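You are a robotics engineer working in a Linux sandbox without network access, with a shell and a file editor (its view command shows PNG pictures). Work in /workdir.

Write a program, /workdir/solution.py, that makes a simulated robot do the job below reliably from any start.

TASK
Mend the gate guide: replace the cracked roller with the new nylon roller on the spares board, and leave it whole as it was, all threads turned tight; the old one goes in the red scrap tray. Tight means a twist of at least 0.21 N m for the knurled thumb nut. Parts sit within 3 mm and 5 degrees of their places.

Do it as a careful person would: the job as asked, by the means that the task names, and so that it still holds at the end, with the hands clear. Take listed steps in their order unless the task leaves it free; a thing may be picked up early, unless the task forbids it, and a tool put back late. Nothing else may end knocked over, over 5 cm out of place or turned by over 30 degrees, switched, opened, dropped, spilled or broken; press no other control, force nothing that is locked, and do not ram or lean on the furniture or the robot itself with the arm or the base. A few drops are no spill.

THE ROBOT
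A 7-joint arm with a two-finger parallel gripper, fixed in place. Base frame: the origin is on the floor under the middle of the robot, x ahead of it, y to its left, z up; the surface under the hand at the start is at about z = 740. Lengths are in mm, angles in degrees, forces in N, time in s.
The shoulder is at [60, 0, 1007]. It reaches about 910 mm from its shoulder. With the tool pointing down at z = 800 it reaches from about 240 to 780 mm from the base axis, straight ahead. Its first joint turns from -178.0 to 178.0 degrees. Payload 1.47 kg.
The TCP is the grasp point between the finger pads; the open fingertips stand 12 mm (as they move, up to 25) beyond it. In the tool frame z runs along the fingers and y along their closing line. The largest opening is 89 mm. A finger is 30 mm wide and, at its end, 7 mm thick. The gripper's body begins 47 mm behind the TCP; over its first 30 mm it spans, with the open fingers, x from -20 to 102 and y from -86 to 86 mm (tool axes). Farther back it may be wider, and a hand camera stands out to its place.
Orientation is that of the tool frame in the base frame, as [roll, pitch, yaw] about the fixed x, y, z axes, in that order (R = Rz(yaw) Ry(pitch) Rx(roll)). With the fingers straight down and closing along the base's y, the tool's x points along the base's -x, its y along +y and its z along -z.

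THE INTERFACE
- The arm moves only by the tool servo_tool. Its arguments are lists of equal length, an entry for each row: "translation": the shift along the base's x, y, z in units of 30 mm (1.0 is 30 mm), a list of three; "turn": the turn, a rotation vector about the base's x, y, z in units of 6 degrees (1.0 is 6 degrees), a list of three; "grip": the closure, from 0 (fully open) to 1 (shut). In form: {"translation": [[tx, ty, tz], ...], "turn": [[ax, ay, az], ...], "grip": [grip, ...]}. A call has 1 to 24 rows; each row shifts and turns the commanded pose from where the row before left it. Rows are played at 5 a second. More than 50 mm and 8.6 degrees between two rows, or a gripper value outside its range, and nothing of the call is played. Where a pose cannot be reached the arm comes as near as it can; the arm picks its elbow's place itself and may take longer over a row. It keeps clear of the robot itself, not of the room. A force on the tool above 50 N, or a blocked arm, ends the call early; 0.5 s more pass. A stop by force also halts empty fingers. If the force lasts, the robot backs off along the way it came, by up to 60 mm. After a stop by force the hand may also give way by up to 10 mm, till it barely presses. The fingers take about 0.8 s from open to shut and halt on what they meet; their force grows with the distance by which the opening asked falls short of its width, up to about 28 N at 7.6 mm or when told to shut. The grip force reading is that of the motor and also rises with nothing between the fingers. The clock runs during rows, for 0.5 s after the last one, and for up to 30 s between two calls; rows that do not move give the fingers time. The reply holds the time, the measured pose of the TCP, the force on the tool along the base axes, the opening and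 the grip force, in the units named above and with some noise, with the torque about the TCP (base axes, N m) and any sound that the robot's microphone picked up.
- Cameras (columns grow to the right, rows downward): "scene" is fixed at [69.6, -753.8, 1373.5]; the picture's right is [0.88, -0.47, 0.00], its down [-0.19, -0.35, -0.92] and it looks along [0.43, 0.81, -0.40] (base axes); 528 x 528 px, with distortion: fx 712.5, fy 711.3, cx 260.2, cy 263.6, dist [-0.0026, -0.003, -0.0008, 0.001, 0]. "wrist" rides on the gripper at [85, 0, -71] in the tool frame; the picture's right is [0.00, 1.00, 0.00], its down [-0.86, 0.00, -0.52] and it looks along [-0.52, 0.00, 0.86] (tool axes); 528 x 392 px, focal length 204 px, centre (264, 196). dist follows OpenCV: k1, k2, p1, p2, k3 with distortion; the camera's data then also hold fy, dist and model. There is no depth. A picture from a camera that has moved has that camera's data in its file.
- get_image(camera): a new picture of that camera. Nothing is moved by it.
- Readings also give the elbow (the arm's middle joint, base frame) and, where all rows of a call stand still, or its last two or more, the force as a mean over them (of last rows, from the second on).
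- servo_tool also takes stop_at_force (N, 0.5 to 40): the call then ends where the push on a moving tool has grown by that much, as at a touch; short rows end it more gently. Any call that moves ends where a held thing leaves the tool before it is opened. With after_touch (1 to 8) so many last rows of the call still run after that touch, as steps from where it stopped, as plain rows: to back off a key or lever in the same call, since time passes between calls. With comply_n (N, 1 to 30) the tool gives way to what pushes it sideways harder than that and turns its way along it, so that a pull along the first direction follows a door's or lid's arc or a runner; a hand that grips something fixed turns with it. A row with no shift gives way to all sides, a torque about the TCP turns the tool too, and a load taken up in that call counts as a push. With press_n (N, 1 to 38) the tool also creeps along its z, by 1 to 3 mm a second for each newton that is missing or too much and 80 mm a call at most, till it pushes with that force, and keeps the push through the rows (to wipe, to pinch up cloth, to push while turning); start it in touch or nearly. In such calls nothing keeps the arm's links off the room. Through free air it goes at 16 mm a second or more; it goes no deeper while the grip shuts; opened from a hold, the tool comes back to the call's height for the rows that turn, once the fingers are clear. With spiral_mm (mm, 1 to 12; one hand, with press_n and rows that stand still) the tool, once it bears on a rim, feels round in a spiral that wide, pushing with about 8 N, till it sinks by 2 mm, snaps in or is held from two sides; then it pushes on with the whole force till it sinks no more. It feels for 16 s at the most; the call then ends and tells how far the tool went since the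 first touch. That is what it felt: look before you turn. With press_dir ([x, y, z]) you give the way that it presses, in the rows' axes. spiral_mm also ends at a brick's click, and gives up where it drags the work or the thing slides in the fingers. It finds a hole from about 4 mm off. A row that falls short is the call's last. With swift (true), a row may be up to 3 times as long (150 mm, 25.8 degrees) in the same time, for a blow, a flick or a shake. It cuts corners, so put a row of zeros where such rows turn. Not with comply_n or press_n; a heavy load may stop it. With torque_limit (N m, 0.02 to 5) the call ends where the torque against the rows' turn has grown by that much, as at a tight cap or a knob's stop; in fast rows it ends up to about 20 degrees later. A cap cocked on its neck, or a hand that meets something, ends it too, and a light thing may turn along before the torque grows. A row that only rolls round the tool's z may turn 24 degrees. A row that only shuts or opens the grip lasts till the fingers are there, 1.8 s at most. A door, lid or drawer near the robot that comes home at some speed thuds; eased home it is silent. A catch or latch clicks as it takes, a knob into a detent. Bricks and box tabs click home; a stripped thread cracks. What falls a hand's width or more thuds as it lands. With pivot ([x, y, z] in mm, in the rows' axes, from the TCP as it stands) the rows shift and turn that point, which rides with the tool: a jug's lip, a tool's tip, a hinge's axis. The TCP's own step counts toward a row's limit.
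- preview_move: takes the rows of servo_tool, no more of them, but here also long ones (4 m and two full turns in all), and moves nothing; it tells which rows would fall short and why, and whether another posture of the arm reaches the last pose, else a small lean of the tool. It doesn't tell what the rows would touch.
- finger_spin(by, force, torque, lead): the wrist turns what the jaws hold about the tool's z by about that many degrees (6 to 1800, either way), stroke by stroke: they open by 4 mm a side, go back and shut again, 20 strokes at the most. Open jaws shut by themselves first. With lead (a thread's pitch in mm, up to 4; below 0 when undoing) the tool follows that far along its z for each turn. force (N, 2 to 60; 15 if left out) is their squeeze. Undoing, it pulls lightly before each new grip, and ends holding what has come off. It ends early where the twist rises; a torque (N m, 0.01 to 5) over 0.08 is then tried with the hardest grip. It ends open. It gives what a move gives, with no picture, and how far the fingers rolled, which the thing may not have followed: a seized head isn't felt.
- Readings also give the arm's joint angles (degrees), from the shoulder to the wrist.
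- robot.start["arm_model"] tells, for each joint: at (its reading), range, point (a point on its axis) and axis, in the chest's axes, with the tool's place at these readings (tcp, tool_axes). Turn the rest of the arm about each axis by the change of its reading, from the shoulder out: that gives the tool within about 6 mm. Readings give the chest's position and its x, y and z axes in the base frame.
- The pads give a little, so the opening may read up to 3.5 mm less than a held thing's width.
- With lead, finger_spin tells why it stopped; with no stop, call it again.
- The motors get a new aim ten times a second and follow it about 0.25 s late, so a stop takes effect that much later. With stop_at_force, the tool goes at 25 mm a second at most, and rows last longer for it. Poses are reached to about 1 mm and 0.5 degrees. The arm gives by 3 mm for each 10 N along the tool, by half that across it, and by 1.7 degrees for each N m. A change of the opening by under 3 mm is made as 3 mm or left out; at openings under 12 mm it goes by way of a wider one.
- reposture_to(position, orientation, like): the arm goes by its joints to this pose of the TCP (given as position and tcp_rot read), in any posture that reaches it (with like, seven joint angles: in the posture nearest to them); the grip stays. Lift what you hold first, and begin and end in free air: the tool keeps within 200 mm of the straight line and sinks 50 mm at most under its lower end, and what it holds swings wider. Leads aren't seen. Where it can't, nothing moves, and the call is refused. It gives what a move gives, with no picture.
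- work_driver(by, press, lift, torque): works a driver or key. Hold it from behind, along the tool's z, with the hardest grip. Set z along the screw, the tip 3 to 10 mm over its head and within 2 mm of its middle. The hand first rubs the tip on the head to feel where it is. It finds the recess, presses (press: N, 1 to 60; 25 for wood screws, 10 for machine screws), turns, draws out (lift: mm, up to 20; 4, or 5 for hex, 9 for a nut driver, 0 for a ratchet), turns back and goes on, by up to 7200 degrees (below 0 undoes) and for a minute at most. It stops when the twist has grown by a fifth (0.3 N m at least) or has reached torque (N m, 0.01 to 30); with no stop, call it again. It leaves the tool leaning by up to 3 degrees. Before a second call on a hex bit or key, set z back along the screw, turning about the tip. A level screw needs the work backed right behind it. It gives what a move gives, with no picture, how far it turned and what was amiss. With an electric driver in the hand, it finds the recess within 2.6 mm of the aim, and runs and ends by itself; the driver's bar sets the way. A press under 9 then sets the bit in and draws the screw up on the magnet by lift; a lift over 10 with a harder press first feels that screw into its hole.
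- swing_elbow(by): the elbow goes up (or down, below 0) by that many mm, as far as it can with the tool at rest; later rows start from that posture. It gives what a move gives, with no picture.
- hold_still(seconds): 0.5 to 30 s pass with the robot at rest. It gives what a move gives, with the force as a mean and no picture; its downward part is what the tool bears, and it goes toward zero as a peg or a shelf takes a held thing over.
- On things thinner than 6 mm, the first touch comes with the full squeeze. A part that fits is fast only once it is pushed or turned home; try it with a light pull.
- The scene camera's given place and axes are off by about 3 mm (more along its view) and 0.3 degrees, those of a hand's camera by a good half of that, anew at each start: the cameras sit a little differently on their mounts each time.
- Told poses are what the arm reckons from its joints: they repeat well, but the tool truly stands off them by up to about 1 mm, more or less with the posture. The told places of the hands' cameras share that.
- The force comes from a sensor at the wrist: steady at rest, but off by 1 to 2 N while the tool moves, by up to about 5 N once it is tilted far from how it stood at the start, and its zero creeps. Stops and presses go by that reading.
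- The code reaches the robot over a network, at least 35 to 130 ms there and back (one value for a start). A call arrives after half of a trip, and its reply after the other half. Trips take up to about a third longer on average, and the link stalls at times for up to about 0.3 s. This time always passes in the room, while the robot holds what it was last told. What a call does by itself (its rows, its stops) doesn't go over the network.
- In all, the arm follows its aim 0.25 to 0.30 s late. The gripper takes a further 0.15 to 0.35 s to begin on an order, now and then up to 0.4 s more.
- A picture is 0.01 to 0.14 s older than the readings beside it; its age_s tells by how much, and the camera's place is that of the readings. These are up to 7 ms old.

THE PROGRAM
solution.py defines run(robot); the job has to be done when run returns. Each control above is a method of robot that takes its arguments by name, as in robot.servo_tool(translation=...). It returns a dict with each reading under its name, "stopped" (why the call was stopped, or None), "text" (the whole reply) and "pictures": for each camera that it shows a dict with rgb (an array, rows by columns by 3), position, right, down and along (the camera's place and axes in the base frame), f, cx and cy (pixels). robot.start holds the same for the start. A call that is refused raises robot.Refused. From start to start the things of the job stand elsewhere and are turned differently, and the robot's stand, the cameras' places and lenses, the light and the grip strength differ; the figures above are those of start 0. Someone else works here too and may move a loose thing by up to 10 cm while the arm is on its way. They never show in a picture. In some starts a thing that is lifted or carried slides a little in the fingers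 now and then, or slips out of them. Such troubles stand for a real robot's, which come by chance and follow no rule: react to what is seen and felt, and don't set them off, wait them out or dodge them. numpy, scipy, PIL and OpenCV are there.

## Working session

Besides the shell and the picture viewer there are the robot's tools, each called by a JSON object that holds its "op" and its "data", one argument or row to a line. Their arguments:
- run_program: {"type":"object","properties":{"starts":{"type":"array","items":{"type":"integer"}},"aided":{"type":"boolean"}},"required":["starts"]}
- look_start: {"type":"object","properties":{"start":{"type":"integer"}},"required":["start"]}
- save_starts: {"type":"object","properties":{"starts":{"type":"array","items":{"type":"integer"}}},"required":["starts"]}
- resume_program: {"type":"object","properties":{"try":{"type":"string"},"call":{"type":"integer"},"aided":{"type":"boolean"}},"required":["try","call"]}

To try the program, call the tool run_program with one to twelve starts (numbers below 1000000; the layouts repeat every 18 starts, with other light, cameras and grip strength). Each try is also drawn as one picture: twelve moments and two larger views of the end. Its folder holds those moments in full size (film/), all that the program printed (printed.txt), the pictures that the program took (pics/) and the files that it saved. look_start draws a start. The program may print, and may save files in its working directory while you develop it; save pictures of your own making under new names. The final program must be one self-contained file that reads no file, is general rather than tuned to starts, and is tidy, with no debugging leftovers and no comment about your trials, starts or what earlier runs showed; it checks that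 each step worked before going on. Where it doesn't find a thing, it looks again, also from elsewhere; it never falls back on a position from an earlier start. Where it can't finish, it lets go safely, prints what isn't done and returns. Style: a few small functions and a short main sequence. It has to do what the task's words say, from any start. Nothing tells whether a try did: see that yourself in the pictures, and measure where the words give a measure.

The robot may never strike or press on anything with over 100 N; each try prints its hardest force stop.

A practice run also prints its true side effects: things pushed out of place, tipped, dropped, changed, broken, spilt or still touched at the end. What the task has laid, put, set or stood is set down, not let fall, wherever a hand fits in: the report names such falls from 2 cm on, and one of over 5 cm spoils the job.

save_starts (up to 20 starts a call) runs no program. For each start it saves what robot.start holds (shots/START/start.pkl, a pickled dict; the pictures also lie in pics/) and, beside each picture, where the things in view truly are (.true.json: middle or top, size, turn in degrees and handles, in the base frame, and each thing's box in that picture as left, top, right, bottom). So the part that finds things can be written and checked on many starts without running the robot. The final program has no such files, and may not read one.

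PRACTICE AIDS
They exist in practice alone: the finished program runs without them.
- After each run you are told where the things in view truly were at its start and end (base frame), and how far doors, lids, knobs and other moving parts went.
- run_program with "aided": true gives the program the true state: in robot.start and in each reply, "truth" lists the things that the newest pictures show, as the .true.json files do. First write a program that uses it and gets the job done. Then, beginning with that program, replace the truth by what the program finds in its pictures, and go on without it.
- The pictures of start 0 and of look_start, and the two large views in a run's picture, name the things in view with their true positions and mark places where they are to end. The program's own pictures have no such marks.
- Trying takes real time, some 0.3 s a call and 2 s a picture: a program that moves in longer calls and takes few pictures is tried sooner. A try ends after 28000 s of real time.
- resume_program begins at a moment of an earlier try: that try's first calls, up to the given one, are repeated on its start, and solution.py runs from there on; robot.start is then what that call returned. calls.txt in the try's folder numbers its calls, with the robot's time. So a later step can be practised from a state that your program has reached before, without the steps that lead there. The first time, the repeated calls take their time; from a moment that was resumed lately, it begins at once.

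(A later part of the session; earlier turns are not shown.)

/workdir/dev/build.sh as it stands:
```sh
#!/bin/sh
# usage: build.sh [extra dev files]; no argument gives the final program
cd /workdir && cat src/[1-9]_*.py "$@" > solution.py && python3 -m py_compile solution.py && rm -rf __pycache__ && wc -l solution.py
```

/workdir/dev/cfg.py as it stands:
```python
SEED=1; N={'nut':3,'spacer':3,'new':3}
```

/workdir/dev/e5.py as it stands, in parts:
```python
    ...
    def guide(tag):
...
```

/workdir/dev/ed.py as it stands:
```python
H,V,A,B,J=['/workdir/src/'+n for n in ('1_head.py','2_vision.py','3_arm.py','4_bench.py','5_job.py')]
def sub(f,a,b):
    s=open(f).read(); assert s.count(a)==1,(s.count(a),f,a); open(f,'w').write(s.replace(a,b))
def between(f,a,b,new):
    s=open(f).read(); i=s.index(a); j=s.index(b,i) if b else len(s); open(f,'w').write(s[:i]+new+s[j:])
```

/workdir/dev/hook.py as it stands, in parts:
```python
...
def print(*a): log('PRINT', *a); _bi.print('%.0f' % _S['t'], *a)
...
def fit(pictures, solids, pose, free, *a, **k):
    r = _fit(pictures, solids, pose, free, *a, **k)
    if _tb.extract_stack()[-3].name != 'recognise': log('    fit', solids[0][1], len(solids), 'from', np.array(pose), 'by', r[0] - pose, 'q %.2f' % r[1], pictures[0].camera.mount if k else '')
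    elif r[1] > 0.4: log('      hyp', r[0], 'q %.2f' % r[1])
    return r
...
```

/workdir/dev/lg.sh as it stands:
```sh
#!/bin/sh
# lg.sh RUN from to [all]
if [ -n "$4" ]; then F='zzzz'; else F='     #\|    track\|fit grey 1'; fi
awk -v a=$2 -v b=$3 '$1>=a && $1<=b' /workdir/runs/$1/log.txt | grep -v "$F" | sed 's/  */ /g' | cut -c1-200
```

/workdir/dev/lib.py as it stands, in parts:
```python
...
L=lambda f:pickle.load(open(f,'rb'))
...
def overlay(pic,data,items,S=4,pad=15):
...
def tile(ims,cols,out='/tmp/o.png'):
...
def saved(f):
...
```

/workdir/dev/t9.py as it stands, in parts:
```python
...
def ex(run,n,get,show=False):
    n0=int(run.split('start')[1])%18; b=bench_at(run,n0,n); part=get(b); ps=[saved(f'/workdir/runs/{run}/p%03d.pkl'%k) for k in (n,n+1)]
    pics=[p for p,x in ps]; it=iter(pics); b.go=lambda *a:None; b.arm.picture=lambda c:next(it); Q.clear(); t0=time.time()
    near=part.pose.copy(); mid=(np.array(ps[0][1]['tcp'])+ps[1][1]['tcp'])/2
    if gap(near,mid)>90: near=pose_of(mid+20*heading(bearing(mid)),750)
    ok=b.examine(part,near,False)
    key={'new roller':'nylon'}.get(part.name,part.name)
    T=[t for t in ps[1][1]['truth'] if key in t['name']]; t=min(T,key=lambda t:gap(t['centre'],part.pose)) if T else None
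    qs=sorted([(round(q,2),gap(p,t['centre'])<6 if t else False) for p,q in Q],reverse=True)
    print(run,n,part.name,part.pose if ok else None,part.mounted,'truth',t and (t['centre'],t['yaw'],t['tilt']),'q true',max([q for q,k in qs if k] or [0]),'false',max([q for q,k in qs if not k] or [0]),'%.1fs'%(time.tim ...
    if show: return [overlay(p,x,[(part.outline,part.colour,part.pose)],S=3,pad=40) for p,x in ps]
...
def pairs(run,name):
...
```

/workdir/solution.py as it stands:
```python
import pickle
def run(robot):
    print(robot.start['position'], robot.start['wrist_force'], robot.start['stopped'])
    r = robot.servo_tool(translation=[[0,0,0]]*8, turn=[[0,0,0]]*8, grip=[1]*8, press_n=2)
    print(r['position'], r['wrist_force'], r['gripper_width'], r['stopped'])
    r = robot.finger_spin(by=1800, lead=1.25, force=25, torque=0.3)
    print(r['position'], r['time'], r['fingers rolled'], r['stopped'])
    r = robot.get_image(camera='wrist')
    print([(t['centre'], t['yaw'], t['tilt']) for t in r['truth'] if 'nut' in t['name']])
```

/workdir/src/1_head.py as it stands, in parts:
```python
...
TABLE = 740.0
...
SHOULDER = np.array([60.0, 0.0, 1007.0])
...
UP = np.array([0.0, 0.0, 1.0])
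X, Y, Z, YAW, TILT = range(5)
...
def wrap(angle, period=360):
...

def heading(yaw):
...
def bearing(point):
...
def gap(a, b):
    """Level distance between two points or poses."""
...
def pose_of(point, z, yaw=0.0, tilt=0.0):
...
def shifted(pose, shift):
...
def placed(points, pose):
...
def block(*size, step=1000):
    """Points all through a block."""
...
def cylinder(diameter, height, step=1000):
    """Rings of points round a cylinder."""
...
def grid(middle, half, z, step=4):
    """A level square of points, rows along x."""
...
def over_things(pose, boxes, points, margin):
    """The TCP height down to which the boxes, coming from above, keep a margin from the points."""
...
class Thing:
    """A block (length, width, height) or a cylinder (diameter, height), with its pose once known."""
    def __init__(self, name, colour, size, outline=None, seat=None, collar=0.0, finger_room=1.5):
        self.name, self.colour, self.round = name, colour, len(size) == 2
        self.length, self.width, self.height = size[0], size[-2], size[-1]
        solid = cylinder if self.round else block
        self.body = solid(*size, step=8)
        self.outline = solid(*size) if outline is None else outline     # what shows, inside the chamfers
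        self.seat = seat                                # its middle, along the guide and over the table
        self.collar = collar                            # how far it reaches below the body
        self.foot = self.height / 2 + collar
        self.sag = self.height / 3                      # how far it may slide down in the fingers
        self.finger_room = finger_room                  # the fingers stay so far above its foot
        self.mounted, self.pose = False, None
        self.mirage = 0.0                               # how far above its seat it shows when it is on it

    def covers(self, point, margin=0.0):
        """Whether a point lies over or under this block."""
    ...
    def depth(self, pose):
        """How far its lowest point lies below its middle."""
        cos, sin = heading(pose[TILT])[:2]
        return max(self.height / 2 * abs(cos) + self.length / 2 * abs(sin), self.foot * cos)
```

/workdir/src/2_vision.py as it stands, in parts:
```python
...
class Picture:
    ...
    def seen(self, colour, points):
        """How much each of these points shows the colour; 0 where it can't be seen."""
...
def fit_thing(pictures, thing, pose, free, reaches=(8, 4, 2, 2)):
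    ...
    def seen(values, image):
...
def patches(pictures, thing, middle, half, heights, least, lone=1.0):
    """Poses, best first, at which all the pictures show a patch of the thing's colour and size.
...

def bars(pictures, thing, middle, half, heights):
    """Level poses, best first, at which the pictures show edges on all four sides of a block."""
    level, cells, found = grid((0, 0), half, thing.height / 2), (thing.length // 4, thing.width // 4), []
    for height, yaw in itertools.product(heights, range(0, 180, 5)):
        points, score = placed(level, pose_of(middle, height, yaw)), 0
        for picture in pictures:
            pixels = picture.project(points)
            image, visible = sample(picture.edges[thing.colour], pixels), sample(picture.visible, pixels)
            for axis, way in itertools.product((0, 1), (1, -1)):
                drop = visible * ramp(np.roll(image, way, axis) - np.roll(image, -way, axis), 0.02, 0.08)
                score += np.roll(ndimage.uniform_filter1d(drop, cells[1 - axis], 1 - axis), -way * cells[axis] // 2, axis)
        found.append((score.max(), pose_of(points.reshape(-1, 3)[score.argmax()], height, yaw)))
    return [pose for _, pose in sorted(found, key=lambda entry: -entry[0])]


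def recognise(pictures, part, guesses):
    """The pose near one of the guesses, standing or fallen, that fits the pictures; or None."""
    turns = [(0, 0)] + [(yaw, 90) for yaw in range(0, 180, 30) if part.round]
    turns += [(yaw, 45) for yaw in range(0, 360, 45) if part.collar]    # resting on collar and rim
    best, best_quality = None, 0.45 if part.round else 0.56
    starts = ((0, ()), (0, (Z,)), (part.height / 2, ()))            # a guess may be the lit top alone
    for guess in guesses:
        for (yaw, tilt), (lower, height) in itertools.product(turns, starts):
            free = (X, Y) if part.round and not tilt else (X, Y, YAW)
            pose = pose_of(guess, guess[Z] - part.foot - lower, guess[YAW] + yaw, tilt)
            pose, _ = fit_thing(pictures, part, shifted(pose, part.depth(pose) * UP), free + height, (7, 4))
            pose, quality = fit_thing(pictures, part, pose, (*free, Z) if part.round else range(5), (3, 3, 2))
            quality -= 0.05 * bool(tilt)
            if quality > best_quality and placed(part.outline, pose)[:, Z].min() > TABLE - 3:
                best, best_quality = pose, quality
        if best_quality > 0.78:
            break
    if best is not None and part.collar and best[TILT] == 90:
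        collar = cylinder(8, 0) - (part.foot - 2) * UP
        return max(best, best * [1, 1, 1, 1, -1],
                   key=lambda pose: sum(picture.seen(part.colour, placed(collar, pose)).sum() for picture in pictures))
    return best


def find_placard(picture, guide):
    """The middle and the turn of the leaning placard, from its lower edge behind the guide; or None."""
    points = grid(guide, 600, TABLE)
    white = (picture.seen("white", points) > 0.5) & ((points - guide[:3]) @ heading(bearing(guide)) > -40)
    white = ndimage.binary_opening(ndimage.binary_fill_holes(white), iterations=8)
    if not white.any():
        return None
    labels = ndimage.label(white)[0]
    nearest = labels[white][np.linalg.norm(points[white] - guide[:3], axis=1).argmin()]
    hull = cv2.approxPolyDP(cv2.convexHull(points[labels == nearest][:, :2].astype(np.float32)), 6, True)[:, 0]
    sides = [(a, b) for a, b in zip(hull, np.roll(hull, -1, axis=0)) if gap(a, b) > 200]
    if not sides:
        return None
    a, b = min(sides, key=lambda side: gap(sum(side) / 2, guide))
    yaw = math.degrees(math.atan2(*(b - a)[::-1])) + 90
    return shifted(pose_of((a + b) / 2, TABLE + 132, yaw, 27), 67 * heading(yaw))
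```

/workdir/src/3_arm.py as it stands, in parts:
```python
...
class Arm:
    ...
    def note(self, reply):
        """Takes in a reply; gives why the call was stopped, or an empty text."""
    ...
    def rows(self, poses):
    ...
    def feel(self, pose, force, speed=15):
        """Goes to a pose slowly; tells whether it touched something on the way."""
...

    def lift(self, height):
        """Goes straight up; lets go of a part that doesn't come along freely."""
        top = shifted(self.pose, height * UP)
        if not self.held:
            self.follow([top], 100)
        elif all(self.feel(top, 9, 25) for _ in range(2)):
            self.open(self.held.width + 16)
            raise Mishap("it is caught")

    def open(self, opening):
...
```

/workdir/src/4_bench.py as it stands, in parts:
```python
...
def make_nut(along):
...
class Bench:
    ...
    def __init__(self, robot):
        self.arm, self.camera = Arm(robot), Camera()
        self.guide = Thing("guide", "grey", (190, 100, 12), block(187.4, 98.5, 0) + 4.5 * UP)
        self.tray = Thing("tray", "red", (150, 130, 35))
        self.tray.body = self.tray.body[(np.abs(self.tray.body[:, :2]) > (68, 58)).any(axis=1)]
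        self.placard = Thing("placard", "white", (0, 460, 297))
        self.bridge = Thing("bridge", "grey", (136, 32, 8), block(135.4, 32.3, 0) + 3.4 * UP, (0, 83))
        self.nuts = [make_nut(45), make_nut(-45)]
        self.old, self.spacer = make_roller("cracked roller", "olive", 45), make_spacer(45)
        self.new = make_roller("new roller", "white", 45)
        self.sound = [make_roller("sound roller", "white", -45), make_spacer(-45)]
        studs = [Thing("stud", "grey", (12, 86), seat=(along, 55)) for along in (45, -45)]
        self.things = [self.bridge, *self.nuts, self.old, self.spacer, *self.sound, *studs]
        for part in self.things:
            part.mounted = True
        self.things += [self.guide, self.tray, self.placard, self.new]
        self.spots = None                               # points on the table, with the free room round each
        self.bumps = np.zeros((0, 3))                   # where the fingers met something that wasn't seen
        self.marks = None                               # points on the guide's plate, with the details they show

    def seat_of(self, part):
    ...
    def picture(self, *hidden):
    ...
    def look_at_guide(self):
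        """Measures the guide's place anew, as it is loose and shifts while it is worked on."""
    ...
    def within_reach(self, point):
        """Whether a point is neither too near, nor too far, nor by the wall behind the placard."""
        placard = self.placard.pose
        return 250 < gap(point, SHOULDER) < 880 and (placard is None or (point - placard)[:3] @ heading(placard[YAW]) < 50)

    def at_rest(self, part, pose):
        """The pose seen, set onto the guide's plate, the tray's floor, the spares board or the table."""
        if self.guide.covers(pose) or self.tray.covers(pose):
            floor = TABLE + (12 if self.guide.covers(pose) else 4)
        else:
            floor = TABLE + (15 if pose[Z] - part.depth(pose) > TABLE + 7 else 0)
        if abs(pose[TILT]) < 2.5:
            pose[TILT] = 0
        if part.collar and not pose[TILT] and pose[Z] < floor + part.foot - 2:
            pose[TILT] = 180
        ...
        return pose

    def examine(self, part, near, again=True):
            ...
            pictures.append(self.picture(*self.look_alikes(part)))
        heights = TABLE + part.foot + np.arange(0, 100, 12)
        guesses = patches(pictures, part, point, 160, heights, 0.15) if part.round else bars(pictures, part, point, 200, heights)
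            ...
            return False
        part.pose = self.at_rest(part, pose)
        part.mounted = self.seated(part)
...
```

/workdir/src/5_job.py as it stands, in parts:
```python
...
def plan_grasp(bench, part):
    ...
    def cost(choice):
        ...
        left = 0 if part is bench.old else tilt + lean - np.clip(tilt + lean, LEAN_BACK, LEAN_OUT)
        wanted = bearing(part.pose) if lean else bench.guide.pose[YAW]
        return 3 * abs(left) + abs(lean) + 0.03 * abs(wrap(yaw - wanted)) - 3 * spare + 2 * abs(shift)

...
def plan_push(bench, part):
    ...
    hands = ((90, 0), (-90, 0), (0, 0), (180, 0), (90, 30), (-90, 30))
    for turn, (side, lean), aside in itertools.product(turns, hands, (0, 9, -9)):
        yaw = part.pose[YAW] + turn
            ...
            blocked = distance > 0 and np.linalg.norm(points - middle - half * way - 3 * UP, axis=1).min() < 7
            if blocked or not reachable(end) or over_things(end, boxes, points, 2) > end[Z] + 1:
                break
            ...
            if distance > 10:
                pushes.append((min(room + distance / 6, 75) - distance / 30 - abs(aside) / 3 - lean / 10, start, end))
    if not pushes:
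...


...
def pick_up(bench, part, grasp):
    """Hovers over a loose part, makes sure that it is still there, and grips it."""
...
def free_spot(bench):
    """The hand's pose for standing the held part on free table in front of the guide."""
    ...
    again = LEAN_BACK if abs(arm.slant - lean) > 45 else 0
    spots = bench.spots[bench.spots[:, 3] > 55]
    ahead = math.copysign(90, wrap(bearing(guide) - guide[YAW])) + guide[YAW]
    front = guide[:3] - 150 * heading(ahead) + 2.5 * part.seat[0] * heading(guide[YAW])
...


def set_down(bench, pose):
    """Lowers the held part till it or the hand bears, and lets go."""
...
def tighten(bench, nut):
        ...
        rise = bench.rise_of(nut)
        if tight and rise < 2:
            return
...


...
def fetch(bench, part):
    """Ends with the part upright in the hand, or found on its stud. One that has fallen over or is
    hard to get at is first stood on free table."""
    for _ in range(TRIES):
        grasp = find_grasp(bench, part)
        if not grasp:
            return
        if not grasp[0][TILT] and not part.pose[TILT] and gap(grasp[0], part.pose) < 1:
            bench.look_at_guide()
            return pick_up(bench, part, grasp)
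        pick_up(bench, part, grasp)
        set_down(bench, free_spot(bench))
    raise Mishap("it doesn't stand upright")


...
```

```bash
cd /workdir; nproc; cat > dev/nutset.py <<'E'
exec(open('/workdir/dev/lib.py').read())
import os
out=[]
for run in sorted(glob.glob('/workdir/runs/0*')):
    if not os.path.exists(run+'/log.txt') or int(os.path.basename(run)[:3])<15: continue
    ns=[int(l.split()[2]) for l in open(run+'/log.txt') if ' pic ' in l and ' examine ' in l]
    i=0; seen=[]
    while i+1<len(ns):
        a,b=ns[i],ns[i+1]; i+=2
        if b!=a+1: i-=1; continue
        xs=[L(run+'/p%03d.pkl'%k) for k in (a,b)]
        if not xs[1].get('truth') or xs[0].get('wood') is None: continue
        mid=(np.array(xs[0]['tcp'])+xs[1]['tcp'])/2
        for t in xs[1]['truth']:
            if 'nut' in t['name'] and abs(t['centre'][2]-748)<1.5 and (t['tilt']<3 or t['tilt']>177) and gap(t['centre'],mid+20*heading(bearing(mid)))<45:
                out.append((run,a,t))
pickle.dump(out,open('/workdir/dev/nutset.pkl','wb')); print(len(out),sum(t['tilt']>90 for _,_,t in out))
E
python3 dev/nutset.py
cat > /tmp/b.py <<'E'
exec(open('/workdir/dev/lib.py').read())
D=L('/workdir/dev/nutset.pkl'); nut=make_nut(45); ims=[]; R=[]
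for run,a,t in D:
    ps=[saved(run+'/p%03d.pkl'%k) for k in (a,a+1)]; pics=[p for p,x in ps]
    pose=pose_of(t['centre'],748); pose,q=fit_thing(pics,nut,pose,(X,Y,Z),(4,3,3,2))
    R.append((t['tilt']>90,round(pose[Z],1),round(q,2),run[14:],a))
    if (t['tilt']>90 and len(ims)<16) or (t['tilt']<90 and pose[Z]<749.3): ims+= [overlay(p,x,[(nut.outline,'brass',pose)],S=4,pad=8) for p,x in ps]
for k in (False,True): print(k,np.array(sorted(r[1] for r in R if r[0]==k)))
print([r for r in R if not r[0] and r[1]<749.3]); tile(ims[:40],8)
E
python3 /tmp/b.py
```

```text
2
131 6
False [749.  749.  749.1 749.3 749.7 749.7 749.8 750.  750.  750.1 750.2 750.2 750.3 750.3 750.6 750.6 750.7 750.7 750.9 750.9 751.  751.  751.1 751.1 751.1 751.2 751.2 751.2 751.3 751.3 751.3 751.3 751.3 751.4 751.4 751.5
 751.5 751.5 751.6 751.6 751.6 751.6 751.6 751.7 751.7 751.7 751.7 751.7 751.8 751.8 751.8 751.9 751.9 751.9 751.9 751.9 751.9 752.  752.  752.  752.  752.  752.1 752.1 752.1 752.1 752.1 752.1 752.2 752.2 752.2 752.2
 752.2 752.3 752.3 752.3 752.3 752.3 752.3 752.3 752.4 752.4 752.4 752.4 752.4 752.4 752.4 752.4 752.5 752.5 752.5 752.5 752.5 752.5 752.5 752.5 752.5 752.5 752.6 752.6 752.6 752.7 752.7 752.7 752.7 752.7 752.8 752.8
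 752.8 752.8 752.8 752.9 752.9 752.9 752.9 752.9 753.  753.1 753.1 753.1 753.2 753.3 753.5 753.5 753.6]
True [745.2 745.7 745.8 745.8 745.9 746.4]
[(False, np.float64(749.0), np.float64(0.79), '028_start138', 43), (False, np.float64(749.0), np.float64(0.76), '028_start138', 50), (False, np.float64(749.1), np.float64(0.79), '028_start138', 53)]
```

```bash
cd /workdir; for n in 962 988 1002; do dev/lg.sh 028_start43 $n.0 $n.9 | grep "hyp" | awk '$7==0 || $7=="0."' | sort -k10 -r | head -3; echo; done; dev/lg.sh 028_start43 1002.9 1240 | grep -v "hyp\|patches\|preview\| pic " | cut -c1-170 | head -50
```

```text
 962.8 hyp [679.77 422.16 748.29 0. 0. ] q 0.66
 962.8 hyp [679.74 422.38 749.08 0. 0. ] q 0.66
 962.8 hyp [679.74 422.38 749.07 0. 0. ] q 0.66

 988.2 hyp [387.57 189.95 752.9 103.7 0. ] q 0.85
 988.2 hyp [387.51 189.72 752.38 103.7 0. ] q 0.85
 988.2 hyp [387.51 189.72 752.38 103.7 0. ] q 0.85

1002.8 hyp [679.85 421.04 745. 0. 0. ] q 0.62
1002.8 hyp [679.74 422.06 748.17 0. 0. ] q 0.62
1002.8 hyp [679.74 422. 747.95 0. 0. ] q 0.62

1012.9 fit brass 1 from [679.74 422. 745. 0. 180. ] by [0.1 0.8 0. 0. 0. ] q 0.57 
1016.4 < pick_up thumb nut[679.74 422. 745. 0. 180. ] = None TRUTH [680.0, 424.0, 748.0] 123.0 0 cpu 0.5
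1016.4 < free_spot = [334.05 433.08 766.55 57.67 -28. ] cpu 0.1
1016.4 > set_down [334.05 433.08 766.55 57.67 -28. ]
1028.9 < set_down [334.05 433.08 766.55 57.67 -28. ] = None cpu 0.7
1028.9 > find thumb nut[322.25 413.18 755.43 57.5 -95.8 ]
1036.8 < find thumb nut[324.45 419.6 755. 58.51 90. ] = None TRUTH [323.0, 418.0, 755.0] 148.0 90 cpu 10.0
1036.8 < plan_grasp thumb nut[324.45 419.6 755. 58.51 90. ] = ([328.53 426.28 770.83 58.51 -28. ] 50 90.00) TRUTH [323.0, 418.0, 755.0] 148.0 90 cpu 0.0
1036.8 > pick_up thumb nut[324.45 419.6 755. 58.51 90. ]
1049.6 fit brass 1 from [324.45 419.6 755. 58.51 90. ] by [-0.03 0.32 0. 0. 0. ] q 0.75 
1053.7 < pick_up thumb nut[324.45 419.6 755. 58.51 90. ] = None TRUTH [323.0, 418.0, 755.0] 149.0 90 cpu 0.4
1053.7 < free_spot = [313.74 400.97 758.42 57.67 61.8 ] cpu 0.0
1053.7 > set_down [313.74 400.97 758.42 57.67 61.8 ]
1063.0 < set_down [313.74 400.97 758.42 57.67 61.8 ] = None cpu 0.5
1063.0 > find thumb nut[321.63 414.09 751.08 57.77 -0.3 ]
1071.5 < find thumb nut[322.14 415.52 751. 57.77 0. ] = None TRUTH [322.0, 417.0, 748.0] -179.0 0 cpu 10.6
1071.5 < plan_grasp thumb nut[322.14 415.52 751. 57.77 0. ] = ([322.14 415.52 768.67 103.7 0. ] 50 0.00) TRUTH [322.0, 417.0, 748.0] -179.0 0 cpu 0.0
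1086.7 > pick_up thumb nut[322.14 415.52 751. 57.77 0. ]
1091.2 fit brass 1 from [322.14 415.52 751. 57.77 0. ] by [0.29 0.75 0. 0. 0. ] q 0.86 
1099.0 < pick_up thumb nut[322.14 415.52 751. 57.77 0. ] = None TRUTH [322.0, 417.0, 748.0] -179.0 0 cpu 0.5
1099.0 > slide_on thumb nut[322.14 415.52 751. 57.77 0. ]
1102.9 PRINT put on the thumb nut: the fingers don't hold it
1128.9 > put_on thumb nut[422.88 400.8 754.14 11.83 45. ]
1128.9 > find thumb nut[422.88 400.8 754.14 11.83 45. ]
1140.0 < find thumb nut[423.77 400.7 755. 8.98 90. ] = None TRUTH [419.0, 400.0, 755.0] 102.0 90 cpu 11.5
1140.0 < plan_grasp thumb nut[423.77 400.7 755. 8.98 90. ] = ([410.5 398.61 770.41 8.98 21. ] 50 90.00) TRUTH [419.0, 400.0, 755.0] 102.0 90 cpu 1.3
1140.0 > pick_up thumb nut[423.77 400.7 755. 8.98 90. ]
1155.2 fit brass 1 from [423.77 400.7 755. 8.98 90. ] by [-2.27 -0.61 0. 0. 0. ] q 0.42 
1158.7 < pick_up thumb nut[423.77 400.7 755. 8.98 90. ] = None TRUTH [419.0, 400.0, 755.0] 102.0 90 cpu 0.3
1158.7 < free_spot = [311.01 396.67 757.69 57.67 62. ] cpu 0.0
1158.7 > set_down [311.01 396.67 757.69 57.67 62. ]
1169.7 < set_down [311.01 396.67 757.69 57.67 62. ] = None cpu 0.4
1169.7 > find thumb nut[322.05 414.53 754.69 58.02 48.5 ]
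1179.1 < find thumb nut[320.92 413.8 754.14 61.58 45. ] = None TRUTH [320.0, 413.0, 752.0] -138.0 45 cpu 3.3
1179.1 < plan_grasp thumb nut[320.92 413.8 754.14 61.58 45. ] = ([320.92 413.8 766.67 61.58 0. ] 50 45.00) TRUTH [320.0, 413.0, 752.0] -138.0 45 cpu 0.0
1179.1 > pick_up thumb nut[320.92 413.8 754.14 61.58 45. ]
1184.6 fit brass 1 from [320.92 413.8 754.14 61.58 45. ] by [0.2 0.59 0. 0. 0. ] q 0.78 
1191.7 < pick_up thumb nut[320.92 413.8 754.14 61.58 45. ] = None TRUTH [320.0, 413.0, 752.0] -138.0 45 cpu 0.3
1191.7 < free_spot = [317.27 406.55 760.02 57.67 45. ] cpu 0.0
1191.7 > set_down [317.27 406.55 760.02 57.67 45. ]
1201.0 < set_down [317.27 406.55 760.02 57.67 45. ] = None cpu 0.2
1201.0 > find thumb nut[322.3 413.25 750.99 57.59 0.1 ]
1209.1 < find thumb nut[322.85 414.01 751. 57.59 0. ] = None TRUTH [323.0, 415.0, 748.0] -134.0 0 cpu 8.6
1209.1 < plan_grasp thumb nut[322.85 414.01 751. 57.59 0. ] = ([322.85 414.01 768.67 103.63 0. ] 50 0.00) TRUTH [323.0, 415.0, 748.0] -134.0 0 cpu 0.0
1222.2 > pick_up thumb nut[322.85 414.01 751. 57.59 0. ]
1226.7 fit brass 1 from [322.85 414.01 751. 57.59 0. ] by [0.05 0.43 0. 0. 0. ] q 0.87 
1230.3 < pick_up thumb nut[322.85 414.01 751. 57.59 0. ] = None TRUTH [324.0, 415.0, 748.0] -133.0 0 cpu 0.5
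1230.3 > slide_on thumb nut[322.85 414.01 751. 57.59 0. ]
1238.4 < slide_on thumb nut[487.59 377.34 845.4 103.8 0.3 ] = None TRUTH [488.0, 378.0, 842.0] -134.0 0 cpu 0.4
1238.4 > tighten thumb nut[487.59 377.34 845.4 103.8 0.3 ]
```

```bash
cd /workdir; cat dev/t4.py | head -30; cat > /tmp/c.py <<'E'
exec(open('/workdir/dev/lib.py').read())
ims=[]
for run,ns in (('019_start11',(78,79)),('019_start16',(43,44))):
    for n in ns:
        p,x=saved(f'/workdir/runs/{run}/p%03d.pkl'%n); t=[t for t in x['truth'] if 'bridge' in t['name']][0]; print(t)
        ims.append(overlay(p,x,[(block(136,8,32),'grey',pose_of(t['centre'],t['centre'][2],t['yaw']))],S=2,pad=50))
tile(ims,2)
E
python3 /tmp/c.py
```

```text
exec(open('/workdir/dev/lib.py').read())
def bench_at(run,n0,n):
    b=Bench(FR(n0)); x=L(f'/workdir/runs/{run}/p%03d.pkl'%n)
    for t,(name,pose,m) in zip(b.things,x['things']): t.pose=pose; t.mounted=m
    return b
def ex(run,n0,n,get,near,hover=None):
    b=bench_at(run,n0,n); part=get(b); ps=[saved(f'/workdir/runs/{run}/p%03d.pkl'%k) for k in (n,n+1)]
    alike=[t for t in b.others(part) if t.name!='stud' and (t.colour==part.colour or (part.colour,t.colour)==('grey','white'))]
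    pics=[p for p,x in ps]
    for p in pics:
        for t in alike: p.hide(placed(t.outline,t.pose))
    g=patches(pics,part,np.r_[near,765],160,TABLE+part.foot+np.array([0,12,26,45,66,80,94]),0.15)[:2]
    pose=recognise(pics,part,g)
    key={'new roller':'nylon'}.get(part.name,part.name)
    t=min([t for t in ps[1][1]['truth'] if key in t['name']],key=lambda t:gap(t['centre'],near))
    print(n,part.name,pose,'truth',t['centre'],t['tilt'],end=' ')
    if hover:
        h,_=saved(f'/workdir/runs/{run}/p%03d.pkl'%hover)
        print('hover',fit_thing([h],part,pose,(X,Y),(4,2,2))[0][:3]-pose[:3],'joint',fit_thing(pics+[h],part,pose,(X,Y,Z),(3,2))[0][:3],end='')
    print()
ex('008_start5',5,36,lambda b:b.new,(169,-527))
ex('008_start5',5,31,lambda b:b.new,(331,-511),34)
for n,near,h in ((53,(482,184),55),(56,(476,182),58),(59,(484,186),61),(62,(487,203),65)): ex('008_start0',0,n,lambda b:b.nuts[0],near,h)
ex('008_start0',0,69,lambda b:b.nuts[1],(433,248),72)
{'name': 'guide bridge', 'centre': [633.0, 121.0, 768.0], 'size': [136.0, 32.0, 8.0], 'yaw': -46.0, 'tilt': 90, 'foot_top_z': [752.0, 784.0]}
{'name': 'guide bridge', 'centre': [633.0, 121.0, 768.0], 'size': [136.0, 32.0, 8.0], 'yaw': -46.0, 'tilt': 90, 'foot_top_z': [752.0, 784.0]}
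{'name': 'guide bridge', 'centre': [520.0, 277.0, 768.0], 'size': [136.0, 32.0, 8.0], 'yaw': -85.0, 'tilt': 90, 'foot_top_z': [752.0, 784.0]}
{'name': 'guide bridge', 'centre': [520.0, 277.0, 768.0], 'size': [136.0, 32.0, 8.0], 'yaw': -85.0, 'tilt': 90, 'foot_top_z': [752.0, 784.0]}
```

View /tmp/o.png

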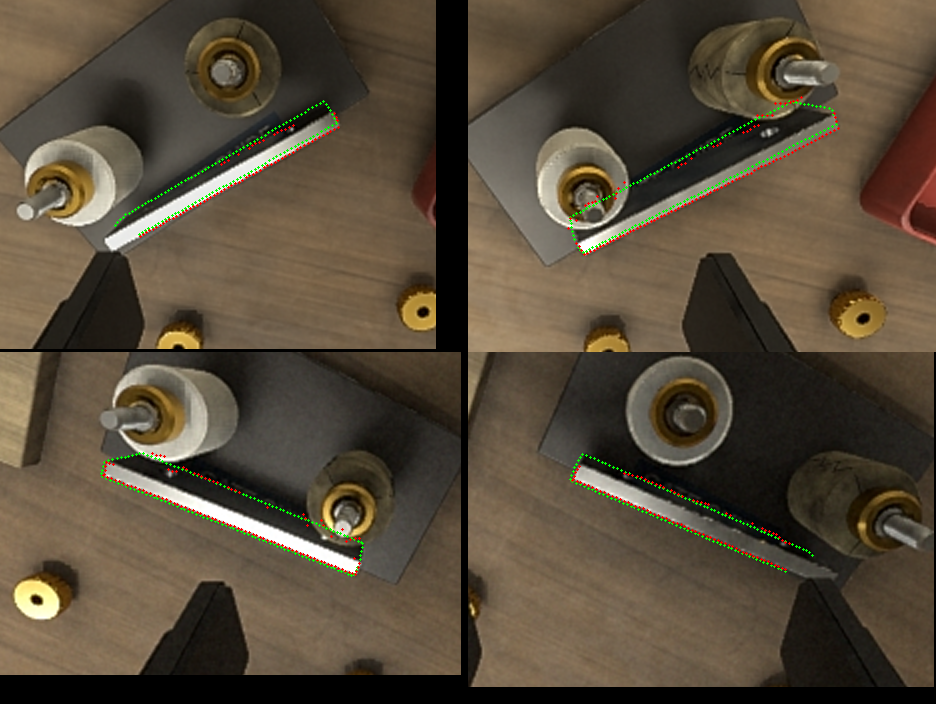

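```bash
cd /workdir; cat > /tmp/e.py <<'E'
exec(open('/workdir/dev/ed.py').read())
# bridge model
sub(H,'''        return max(self.height / 2 * abs(cos) + self.length / 2 * abs(sin), self.foot * cos)
''','''        return max(self.height / 2 * abs(cos) + self.length / 2 * abs(sin), self.foot * cos)

    def lay(self, on_edge):
        """Takes a bar to lie flat or to stand on its long edge. Only its top shows."""
        self.width, self.height = sorted((self.width, self.height), reverse=not on_edge)
        self.foot, self.finger_room = self.height / 2, max(self.height - 12, 1.5)
        self.body = block(self.length, self.width, self.height, step=8)
        self.outline = block(self.length - 0.6, self.width + 0.3, 0) + (self.foot - 0.6) * UP
''')
sub(B,'''Thing("bridge", "grey", (136, 32, 8), block(135.4, 32.3, 0) + 3.4 * UP, (0, 83))
''','''Thing("bridge", "grey", (136, 32, 8), seat=(0, 83))
        self.bridge.lay(on_edge=False)
''')
between(V,'def recognise(','def find_placard','''def best_fit(pictures, part, point, likely):
    """The pose about a point, standing or fallen, in which a part fits the pictures best, and how well."""
    heights = TABLE + part.foot + np.arange(0, 100, 12)
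    guesses = patches(pictures, part, point, 160, heights, 0.15) if part.round else bars(pictures, part, point, heights)
    turns = [(0, 0)] + [(yaw, 90) for yaw in range(0, 180, 30) if part.round]
    turns += [(yaw, 45) for yaw in range(0, 360, 45) if part.collar]    # resting on collar and rim
    starts = ((0, ()), (0, (Z,)), (part.height / 2, ()))                # a guess may be the lit top alone
    best, best_quality = None, 0.45 if part.round else 0.56
    for guess in (likely[0], *guesses[:3], *likely[1:]):
        for (yaw, tilt), (lower, height) in itertools.product(turns, starts):
            free = (X, Y) if part.round and not tilt else (X, Y, YAW)
            pose = pose_of(guess, guess[Z] - part.foot - lower, guess[YAW] + yaw, tilt)
            pose, _ = fit_thing(pictures, part, shifted(pose, part.depth(pose) * UP), free + height, (7, 4))
            pose, quality = fit_thing(pictures, part, pose, (*free, Z) if part.round else range(5), (3, 3, 2))
            quality -= 0.05 * bool(tilt)
            if quality > best_quality and placed(part.outline, pose)[:, Z].min() > TABLE - 3:
                best, best_quality = pose, quality
        if best_quality > 0.78:
            break
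    return best, best_quality


def recognise(pictures, part, point, likely):
    """A part's pose about a point, or None. Tells which way a nut's collar points and how a bar lies."""
    if not part.round:
        fits = []
        for on_edge in (False, True):
            part.lay(on_edge)
            fits.append(best_fit(pictures, part, point, likely))
        on_edge = fits[1][1] > fits[0][1] + 0.05
        part.lay(on_edge)
        pose = fits[int(on_edge)][0]
        if pose is not None and abs(wrap(pose[YAW] - part.pose[YAW])) > 90:
            return pose * [1, 1, 1, 1, -1] + (0, 0, 0, 180, 0)          # the same way round as before
        return pose
    pose, _ = best_fit(pictures, part, point, likely)
    if pose is not None and part.collar and pose[TILT] == 90:
        collar = cylinder(8, 0) - (part.foot - 2) * UP
        return max(pose, pose * [1, 1, 1, 1, -1],
                   key=lambda way: sum(picture.seen(part.colour, placed(collar, way)).sum() for picture in pictures))
    return pose


''')
sub(V,'def bars(pictures, thing, middle, half, heights):','def bars(pictures, thing, middle, heights):')
sub(V,'grid((0, 0), half, thing.height / 2)','grid((0, 0), 200, thing.height / 2)')
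between(B,'        heights = TABLE + part.foot + np.arange(0, 100, 12)','        part.pose = self.at_rest','''        pose = recognise(pictures, part, point, [near, self.seat_of(part)])
        if pose is None or not self.within_reach(pose):
            return False
        if pose[Z] - part.depth(pose) > TABLE + 25 and not self.guide.covers(pose, -25):    # nothing would bear it
            return False
''')
sub(B,'return 250 < gap(point, SHOULDER) < 880 and','return 200 < gap(point, SHOULDER) < 880 and')
sub(B,'pose[Z] < floor + part.foot - 2:','pose[Z] < floor + part.foot - 2.6:')
sub(J,'''    spots = bench.spots[bench.spots[:, 3] > 55]
''','''    spots = np.array([spot for spot in bench.spots if spot[3] > 55 and gap(spot, SHOULDER) > 280])
''')
sub(J,'''        wanted = bearing(part.pose) if lean else bench.guide.pose[YAW]
''','''        wanted = bearing(part.pose) if lean else (bench.guide if part.round else part).pose[YAW]
''')
sub(J,'''    for turn, (side, lean), aside in itertools.product(turns, hands, (0, 9, -9)):''','''    for turn, (side, lean), aside, margin in itertools.product(turns, hands, (0, 9, -9), (7, 2)):''')
sub(J,'over_things(end, boxes, points, 2) > end[Z] + 1:','over_things(end, boxes, points, margin) > end[Z] + 1:')
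sub(J,'''                pushes.append((min(room + distance / 6, 75) - distance / 30 - abs(aside) / 3 - lean / 10, start, end))''',
'''                cost = distance / 30 + abs(aside) / 3 + lean / 10 - 3 * margin
                pushes.append((min(room + distance / 6, 75) - cost, start, end))''')
sub(J,'if tight and rise < 2:','if tight and rise < 3.5:')
sub(J,'''        if not grasp[0][TILT] and not part.pose[TILT] and gap(grasp[0], part.pose) < 1:
            bench.look_at_guide()
            return pick_up(bench, part, grasp)
        pick_up(bench, part, grasp)
        set_down(bench, free_spot(bench))
''','''        on_edge = part.width < part.height
        if not on_edge and not grasp[0][TILT] and not part.pose[TILT] and gap(grasp[0], part.pose) < 1:
            bench.look_at_guide()
            return pick_up(bench, part, grasp)
        pick_up(bench, part, grasp)
        set_down(bench, free_spot(bench))
        if on_edge:                                     # the open fingers tip it onto its face
            arm.feel(shifted(arm.pose, 40 * heading(arm.pose[YAW] + 90)), 6)
''')
sub(J,'''    hard to get at is first stood on free table."""
''','''    hard to get at is first stood on free table."""
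    arm = bench.arm
''')
sub(J,'''            part.mounted = True
            return
        height''','''            part.mounted = True
            return arm.press(2)
        height''')
sub(A,'''    def lift(self, height):''','''    def press(self, force):
        """Leaves the hand bearing lightly on what it has met."""
        self.note(self.robot.servo_tool(**self.rows([self.pose] * 8), press_n=force))

    def lift(self, height):''')
E
python3 /tmp/e.py; sed -i "s/name != 'recognise'/name != 'best_fit'/" dev/hook.py; cat > /tmp/d.py <<'E'
exec(open('/workdir/dev/t9.py').read())
ims=[]
for run,n in (('019_start11',78),('019_start16',43)): ims+=ex(run,n,br,True)
for run in ('019_start11','019_start14','019_start16','018_start11'):
    try:
        for n in pairs(run,'bridge')[:9]: ex(run,n,br)
    except Exception as e: print(run,e)
tile(ims,2)
E
python3 /tmp/d.py 2>&1 | cut -c1-190
```

```text
019_start11 78 bridge [632.16 120.06 768.   313.33   0.  ] False truth ([633.0, 121.0, 768.0], -46.0, 90) q true 0.93 false 0.57 5.1s
019_start16 43 bridge [521.04 276.23 768.    95.07   0.  ] False truth ([520.0, 277.0, 768.0], -85.0, 90) q true 0.96 false 0.43 4.9s
019_start11 30 bridge [657.66 150.36 823.4  317.66   0.  ] True truth ([658.0, 153.0, 823.0], -42.0, 0) q true 0.89 false 0.49 6.6s
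019_start11 33 bridge [523.68  41.98 744.    34.9    0.  ] False truth ([525.0, 44.0, 744.0], 35.0, 0) q true 0.96 false 0.3 6.1s
019_start11 37 bridge [590.74  94.57 744.   333.07   0.  ] False truth ([591.0, 96.0, 744.0], -26.0, 0) q true 0.96 false 0.25 7.9s
019_start11 39 bridge [591.    94.24 744.   153.15   0.  ] False truth ([591.0, 96.0, 744.0], -26.0, 0) q true 0.95 false 0.3 6.9s
019_start11 42 bridge [524.18  41.94 744.    35.39   0.  ] False truth ([525.0, 44.0, 744.0], 36.0, 0) q true 0.96 false 0.29 6.8s
019_start11 48 bridge [602.44  74.7  751.89   1.56  -3.7 ] False truth ([603.0, 77.0, 751.0], 2.0, 7) q true 0.88 false 0.48 8.6s
019_start11 50 bridge [602.27  74.59 752.21   1.69  -3.88] False truth ([603.0, 77.0, 751.0], 2.0, 7) q true 0.87 false 0.42 7.4s
019_start11 53 bridge [522.95  41.27 744.    34.74   0.  ] False truth ([523.0, 43.0, 744.0], 35.0, 0) q true 0.96 false 0.32 7.9s
019_start11 57 bridge [587.4   95.08 754.09 354.78  -3.71] False truth ([587.0, 97.0, 751.0], -5.0, 7) q true 0.82 false 0.51 7.1s
019_start14 22 bridge None False truth ([526.0, -324.0, 750.0], -155.0, 157) q true 0.55 false 0.45 7.7s
019_start14 24 bridge None False truth ([526.0, -324.0, 750.0], -155.0, 157) q true 0.54 false 0.43 8.6s
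019_start14 27 bridge [ 525.81 -322.07  744.     25.45    0.  ] False truth ([526.0, -324.0, 750.0], -155.0, 157) q true 0.63 false 0.57 9.3s
019_start14 29 bridge [ 479.07 -341.92  744.     26.37    0.  ] False truth None q true 0 false 0.95 7.6s
019_start14 31 bridge [ 388.52 -386.62  744.     27.03    0.  ] False truth ([389.0, -388.0, 744.0], -153.0, 180) q true 0.95 false 0.59 6.7s
019_start14 34 bridge [ 475.45 -245.98  744.    -30.89    0.  ] False truth ([476.0, -248.0, 744.0], 149.0, 180) q true 0.95 false 0.46 7.0s
019_start14 38 bridge [ 501.52 -328.53  744.     26.46    0.  ] False truth ([502.0, -330.0, 744.0], -154.0, 0) q true 0.99 false 0.3 8.3s
019_start14 40 bridge [ 501.4  -328.25  744.     26.28    0.  ] False truth ([502.0, -330.0, 744.0], -154.0, 0) q true 0.98 false 0.25 7.2s
019_start14 42 bridge [ 373.48 -394.51  744.     26.47    0.  ] False truth ([374.0, -396.0, 744.0], -154.0, 0) q true 0.96 false 0.6 7.0s
019_start16 25 bridge [467.98 288.66 744.    92.34   0.  ] False truth ([467.0, 289.0, 744.0], -87.0, 0) q true 0.99 false 0.21 8.5s
019_start16 27 bridge [467.85 288.24 744.    92.26   0.  ] False truth ([467.0, 289.0, 744.0], -87.0, 0) q true 0.96 false 0.19 7.9s
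019_start16 30 bridge [402.73 274.72 744.    38.83   0.  ] False truth ([401.0, 275.0, 744.0], -141.0, 0) q true 0.97 false 0.35 6.5s
019_start16 36 bridge [470.72 276.21 744.    70.91   0.  ] False truth ([469.0, 277.0, 750.0], -109.0, 23) q true 0.72 false 0.42 7.9s
019_start16 39 bridge [401.46 274.09 744.    37.99   0.  ] False truth ([400.0, 274.0, 744.0], -142.0, 0) q true 0.96 false 0.4 7.4s
019_start16 43 bridge [521.04 276.23 768.    95.07   0.  ] False truth ([520.0, 277.0, 768.0], -85.0, 90) q true 0.96 false 0.43 8.0s
019_start16 45 bridge [520.89 276.29 768.    95.     0.  ] False truth ([520.0, 277.0, 768.0], -85.0, 90) q true 0.96 false 0.45 7.8s
019_start16 48 bridge None False truth ([520.0, 277.0, 768.0], -85.0, 90) q true 0 false 0.43 8.0s
019_start16 50 bridge None False truth ([520.0, 277.0, 768.0], -85.0, 90) q true 0 false 0.44 7.8s
018_start11 [Errno 2] No such file or directory: '/workdir/runs/018_start11/log.txt'
```

```bash
cd /workdir; cat > /tmp/e.py <<'E'
exec(open('/workdir/dev/ed.py').read())
between(H,'    def lay(self, on_edge):','\n\n# -----','''    def lay(self, roll):
        """Takes a bar to lie flat, to lean sideways or, at 90, to stand on its edge. Only its top shows."""
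        self.width, self.height = sorted((self.width, self.height), reverse=roll != 90)
        turn = Rotation.from_euler("x", wrap(roll, 90), degrees=True)
        self.body = turn.apply(block(self.length, self.width, self.height, step=8))
        self.outline = turn.apply(block(self.length - 0.6, self.width + 0.3, 0) + (self.height / 2 - 0.6) * UP)
        self.roll, self.foot, self.finger_room = roll, self.body[:, Z].max(), max(self.height - 12, 1.5)
''')
sub(H,"self.mounted, self.pose = False, None","self.mounted, self.pose, self.roll = False, None, 0")
sub(B,"self.bridge.lay(on_edge=False)","self.bridge.lay(0)")
between(V,'''        fits = []
        for on_edge''','''    pose, _ = best_fit(pictures, part, point, likely)''','''        fits = []
        for roll in (0, 25, -25, 90):
            part.lay(roll)
            pose, quality = best_fit(pictures, part, point, likely)
            fits.append((quality - 0.05 * bool(roll), roll, pose))
            if quality > 0.85:
                break
        _, roll, pose = max(fits, key=lambda entry: entry[0])
        part.lay(roll)
        return pose
''')
sub(V,'itertools.product(heights, range(0, 180, 5)):\n        points, score','itertools.product(heights, thing.pose[YAW] + np.arange(-90, 90, 5)):\n        points, score')
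sub(J,'''        on_edge = part.width < part.height
        if not on_edge and not grasp[0][TILT] and not part.pose[TILT] and gap(grasp[0], part.pose) < 1:''','''        if not (part.roll or part.pose[TILT] or grasp[0][TILT]) and gap(grasp[0], part.pose) < 1:''')
sub(J,"        if on_edge:                                     # the","        if part.roll == 90:                             # the")
E
python3 /tmp/e.py; sed -i "s/part.pose if ok else None,part.mounted/part.pose if ok else None,part.roll,part.mounted/" dev/t9.py; cat > /tmp/d.py <<'E'
exec(open('/workdir/dev/t9.py').read())
ims=[]
for run,n in (('019_start11',78),('019_start16',43),('019_start11',48),('019_start11',57)): ex(run,n,br)
for run,n in (('019_start14',22),('019_start14',24),('019_start14',27),('019_start16',36)): ims+=ex(run,n,br,True)
tile([cv2.resize(i,None,fx=.55,fy=.55,interpolation=cv2.INTER_AREA) for i in ims],4)
E
python3 /tmp/d.py 2>&1 | cut -c1-190
```

```text
Traceback (most recent call last):
  File "/tmp/d.py", line 3, in <module>
    for run,n in (('019_start11',78),('019_start16',43),('019_start11',48),('019_start11',57)): ex(run,n,br)
                                                                                                ~~^^^^^^^^^^
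  File "<string>", line 14, in ex
AttributeError: 'Thing' object has no attribute 'roll'Traceback (most recent call last):
  File "/tmp/e.py", line 2, in <module>
    between(H,'    def lay(self, on_edge):','\n\n# -----','''    def lay(self, roll):
    ~~~~~~~^^^^^^^^^^^^^^^^^^^^^^^^^^^^^^^^^^^^^^^^^^^^^^^^^^^^^^^^^^^^^^^^^^^^^^^^^^
            """Takes a bar to lie flat, to lean sideways or, at 90, to stand on its edge. Only its top shows."""
            ^^^^^^^^^^^^^^^^^^^^^^^^^^^^^^^^^^^^^^^^^^^^^^^^^^^^^^^^^^^^^^^^^^^^^^^^^^^^^^^^^^^^^^^^^^^^^^^^^^^^
    ...<4 lines>...
            self.roll, self.foot, self.finger_room = roll, self.body[:, Z].max(), max(self.height - 12, 1.5)
            ^^^^^^^^^^^^^^^^^^^^^^^^^^^^^^^^^^^^^^^^^^^^^^^^^^^^^^^^^^^^^^^^^^^^^^^^^^^^^^^^^^^^^^^^^^^^^^^^
    ''')
    ^^^^
  File "<string>", line 5, in between
ValueError: substring not found
```

View /tmp/o.png

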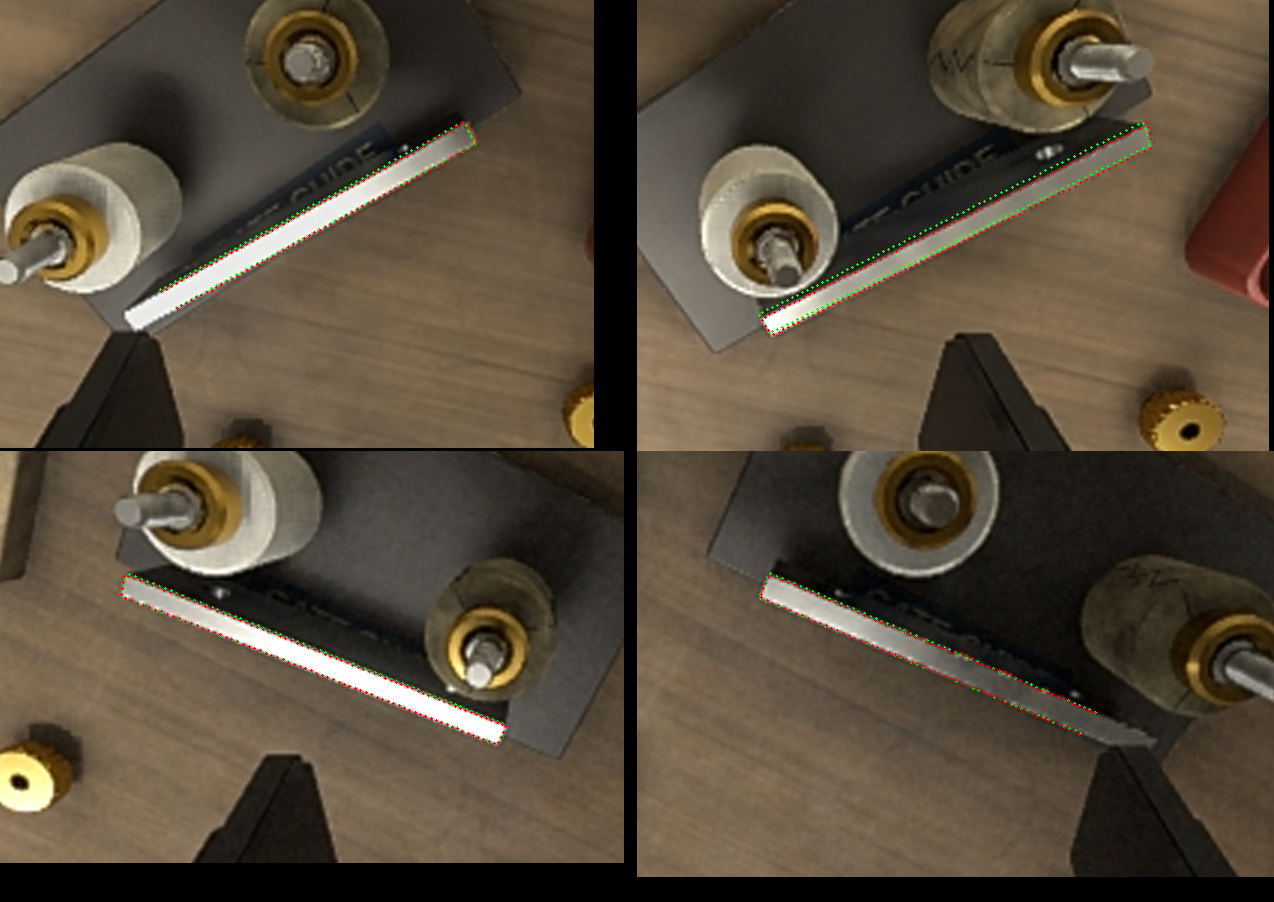

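```bash
cd /workdir; sed -i "s/'\\\\n\\\\n# -----'/None/" /tmp/e.py; python3 /tmp/e.py; tail -9 src/1_head.py; python3 /tmp/d.py 2>&1 | cut -c1-190
```

```text
        return max(self.height / 2 * abs(cos) + self.length / 2 * abs(sin), self.foot * cos)

    def lay(self, roll):
        """Takes a bar to lie flat, to lean sideways or, at 90, to stand on its edge. Only its top shows."""
        self.width, self.height = sorted((self.width, self.height), reverse=roll != 90)
        turn = Rotation.from_euler("x", wrap(roll, 90), degrees=True)
        self.body = turn.apply(block(self.length, self.width, self.height, step=8))
        self.outline = turn.apply(block(self.length - 0.6, self.width + 0.3, 0) + (self.height / 2 - 0.6) * UP)
        self.roll, self.foot, self.finger_room = roll, self.body[:, Z].max(), max(self.height - 12, 1.5)
019_start11 78 bridge [632.16 120.06 768.   -46.67   0.  ] 90 False truth ([633.0, 121.0, 768.0], -46.0, 90) q true 0.93 false 0.57 16.2s
019_start16 43 bridge [521.04 276.23 768.    95.07   0.  ] 90 False truth ([520.0, 277.0, 768.0], -85.0, 90) q true 0.96 false 0.49 15.4s
019_start11 48 bridge [602.44  74.7  751.89   1.56  -3.7 ] 0 False truth ([603.0, 77.0, 751.0], 2.0, 7) q true 0.88 false 0.14 3.5s
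019_start11 57 bridge [587.37  95.05 754.25  -5.28  -3.86] 0 False truth ([587.0, 97.0, 751.0], -5.0, 7) q true 0.81 false 0.52 14.6s
019_start14 22 bridge [ 525.63 -322.64  750.39   25.47    0.  ] -25 False truth ([526.0, -324.0, 750.0], -155.0, 157) q true 0.98 false 0.22 11.8s
019_start14 24 bridge [ 525.57 -322.72  750.39   25.5     0.  ] -25 False truth ([526.0, -324.0, 750.0], -155.0, 157) q true 0.92 false 0.41 13.6s
019_start14 27 bridge [ 525.58 -322.64  750.39   25.49    0.  ] -25 False truth ([526.0, -324.0, 750.0], -155.0, 157) q true 0.99 false 0.27 11.0s
019_start16 36 bridge [470.68 276.22 750.39  70.92   0.  ] -25 False truth ([469.0, 277.0, 750.0], -109.0, 23) q true 0.96 false 0.24 9.8s
```

```bash
cd /workdir; echo "SEED=2; N={'bridge':3,'spacer':2}" > dev/cfg.py; dev/build.sh dev/hook.py dev/cfg.py dev/torture.py; cat dev/dr.py
```

```text
1287 solution.py
import sys,re
for run in sys.argv[1:]:
    print('==',run); line=''; ex=0
    for l in open(run+'/log.txt'):
        if 'DROP' in l: print(line); line='%s DROP %s'%(l.split()[0],re.sub(r'\s+',' ',l.split('DROP')[1].strip()).replace('.','')); ex=0
        elif not line: continue
        elif ' pic ' in l and ('examine' in l or 'overview' in l):
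            if not ex: p0=l.split()[2]
            ex+=1
        elif '< find ' in l:
            p=[round(float(v)) for v in re.search(r'\[(.*?)\]',l).group(1).split()]; m=re.search(r'TRUTH (\[.*?\]) (\S+) (\S+)',l)
            t=[round(v) for v in eval(m.group(1))]+[round(float(m.group(2))),int(m.group(3))] if m else None
            ok=t and max(abs(p[i]-t[i]) for i in range(3))<=3 and t[4]%180<3
            line+=' F%s'%(ex if ex>2 else '')+('' if ok else '(p%s %s/%s)'%(p0,p,t)); ex=0
        elif '> nudge' in l: line+=' N'
        elif '< set_down' in l: line+=' down'
        elif '< slide_on' in l: line+=' on'
        elif 'PRINT' in l and "don't hold it" not in l: line+=' !%s %s!'%(l.split()[0],l.split(':')[-1].strip()[:22])
    print(line)
```

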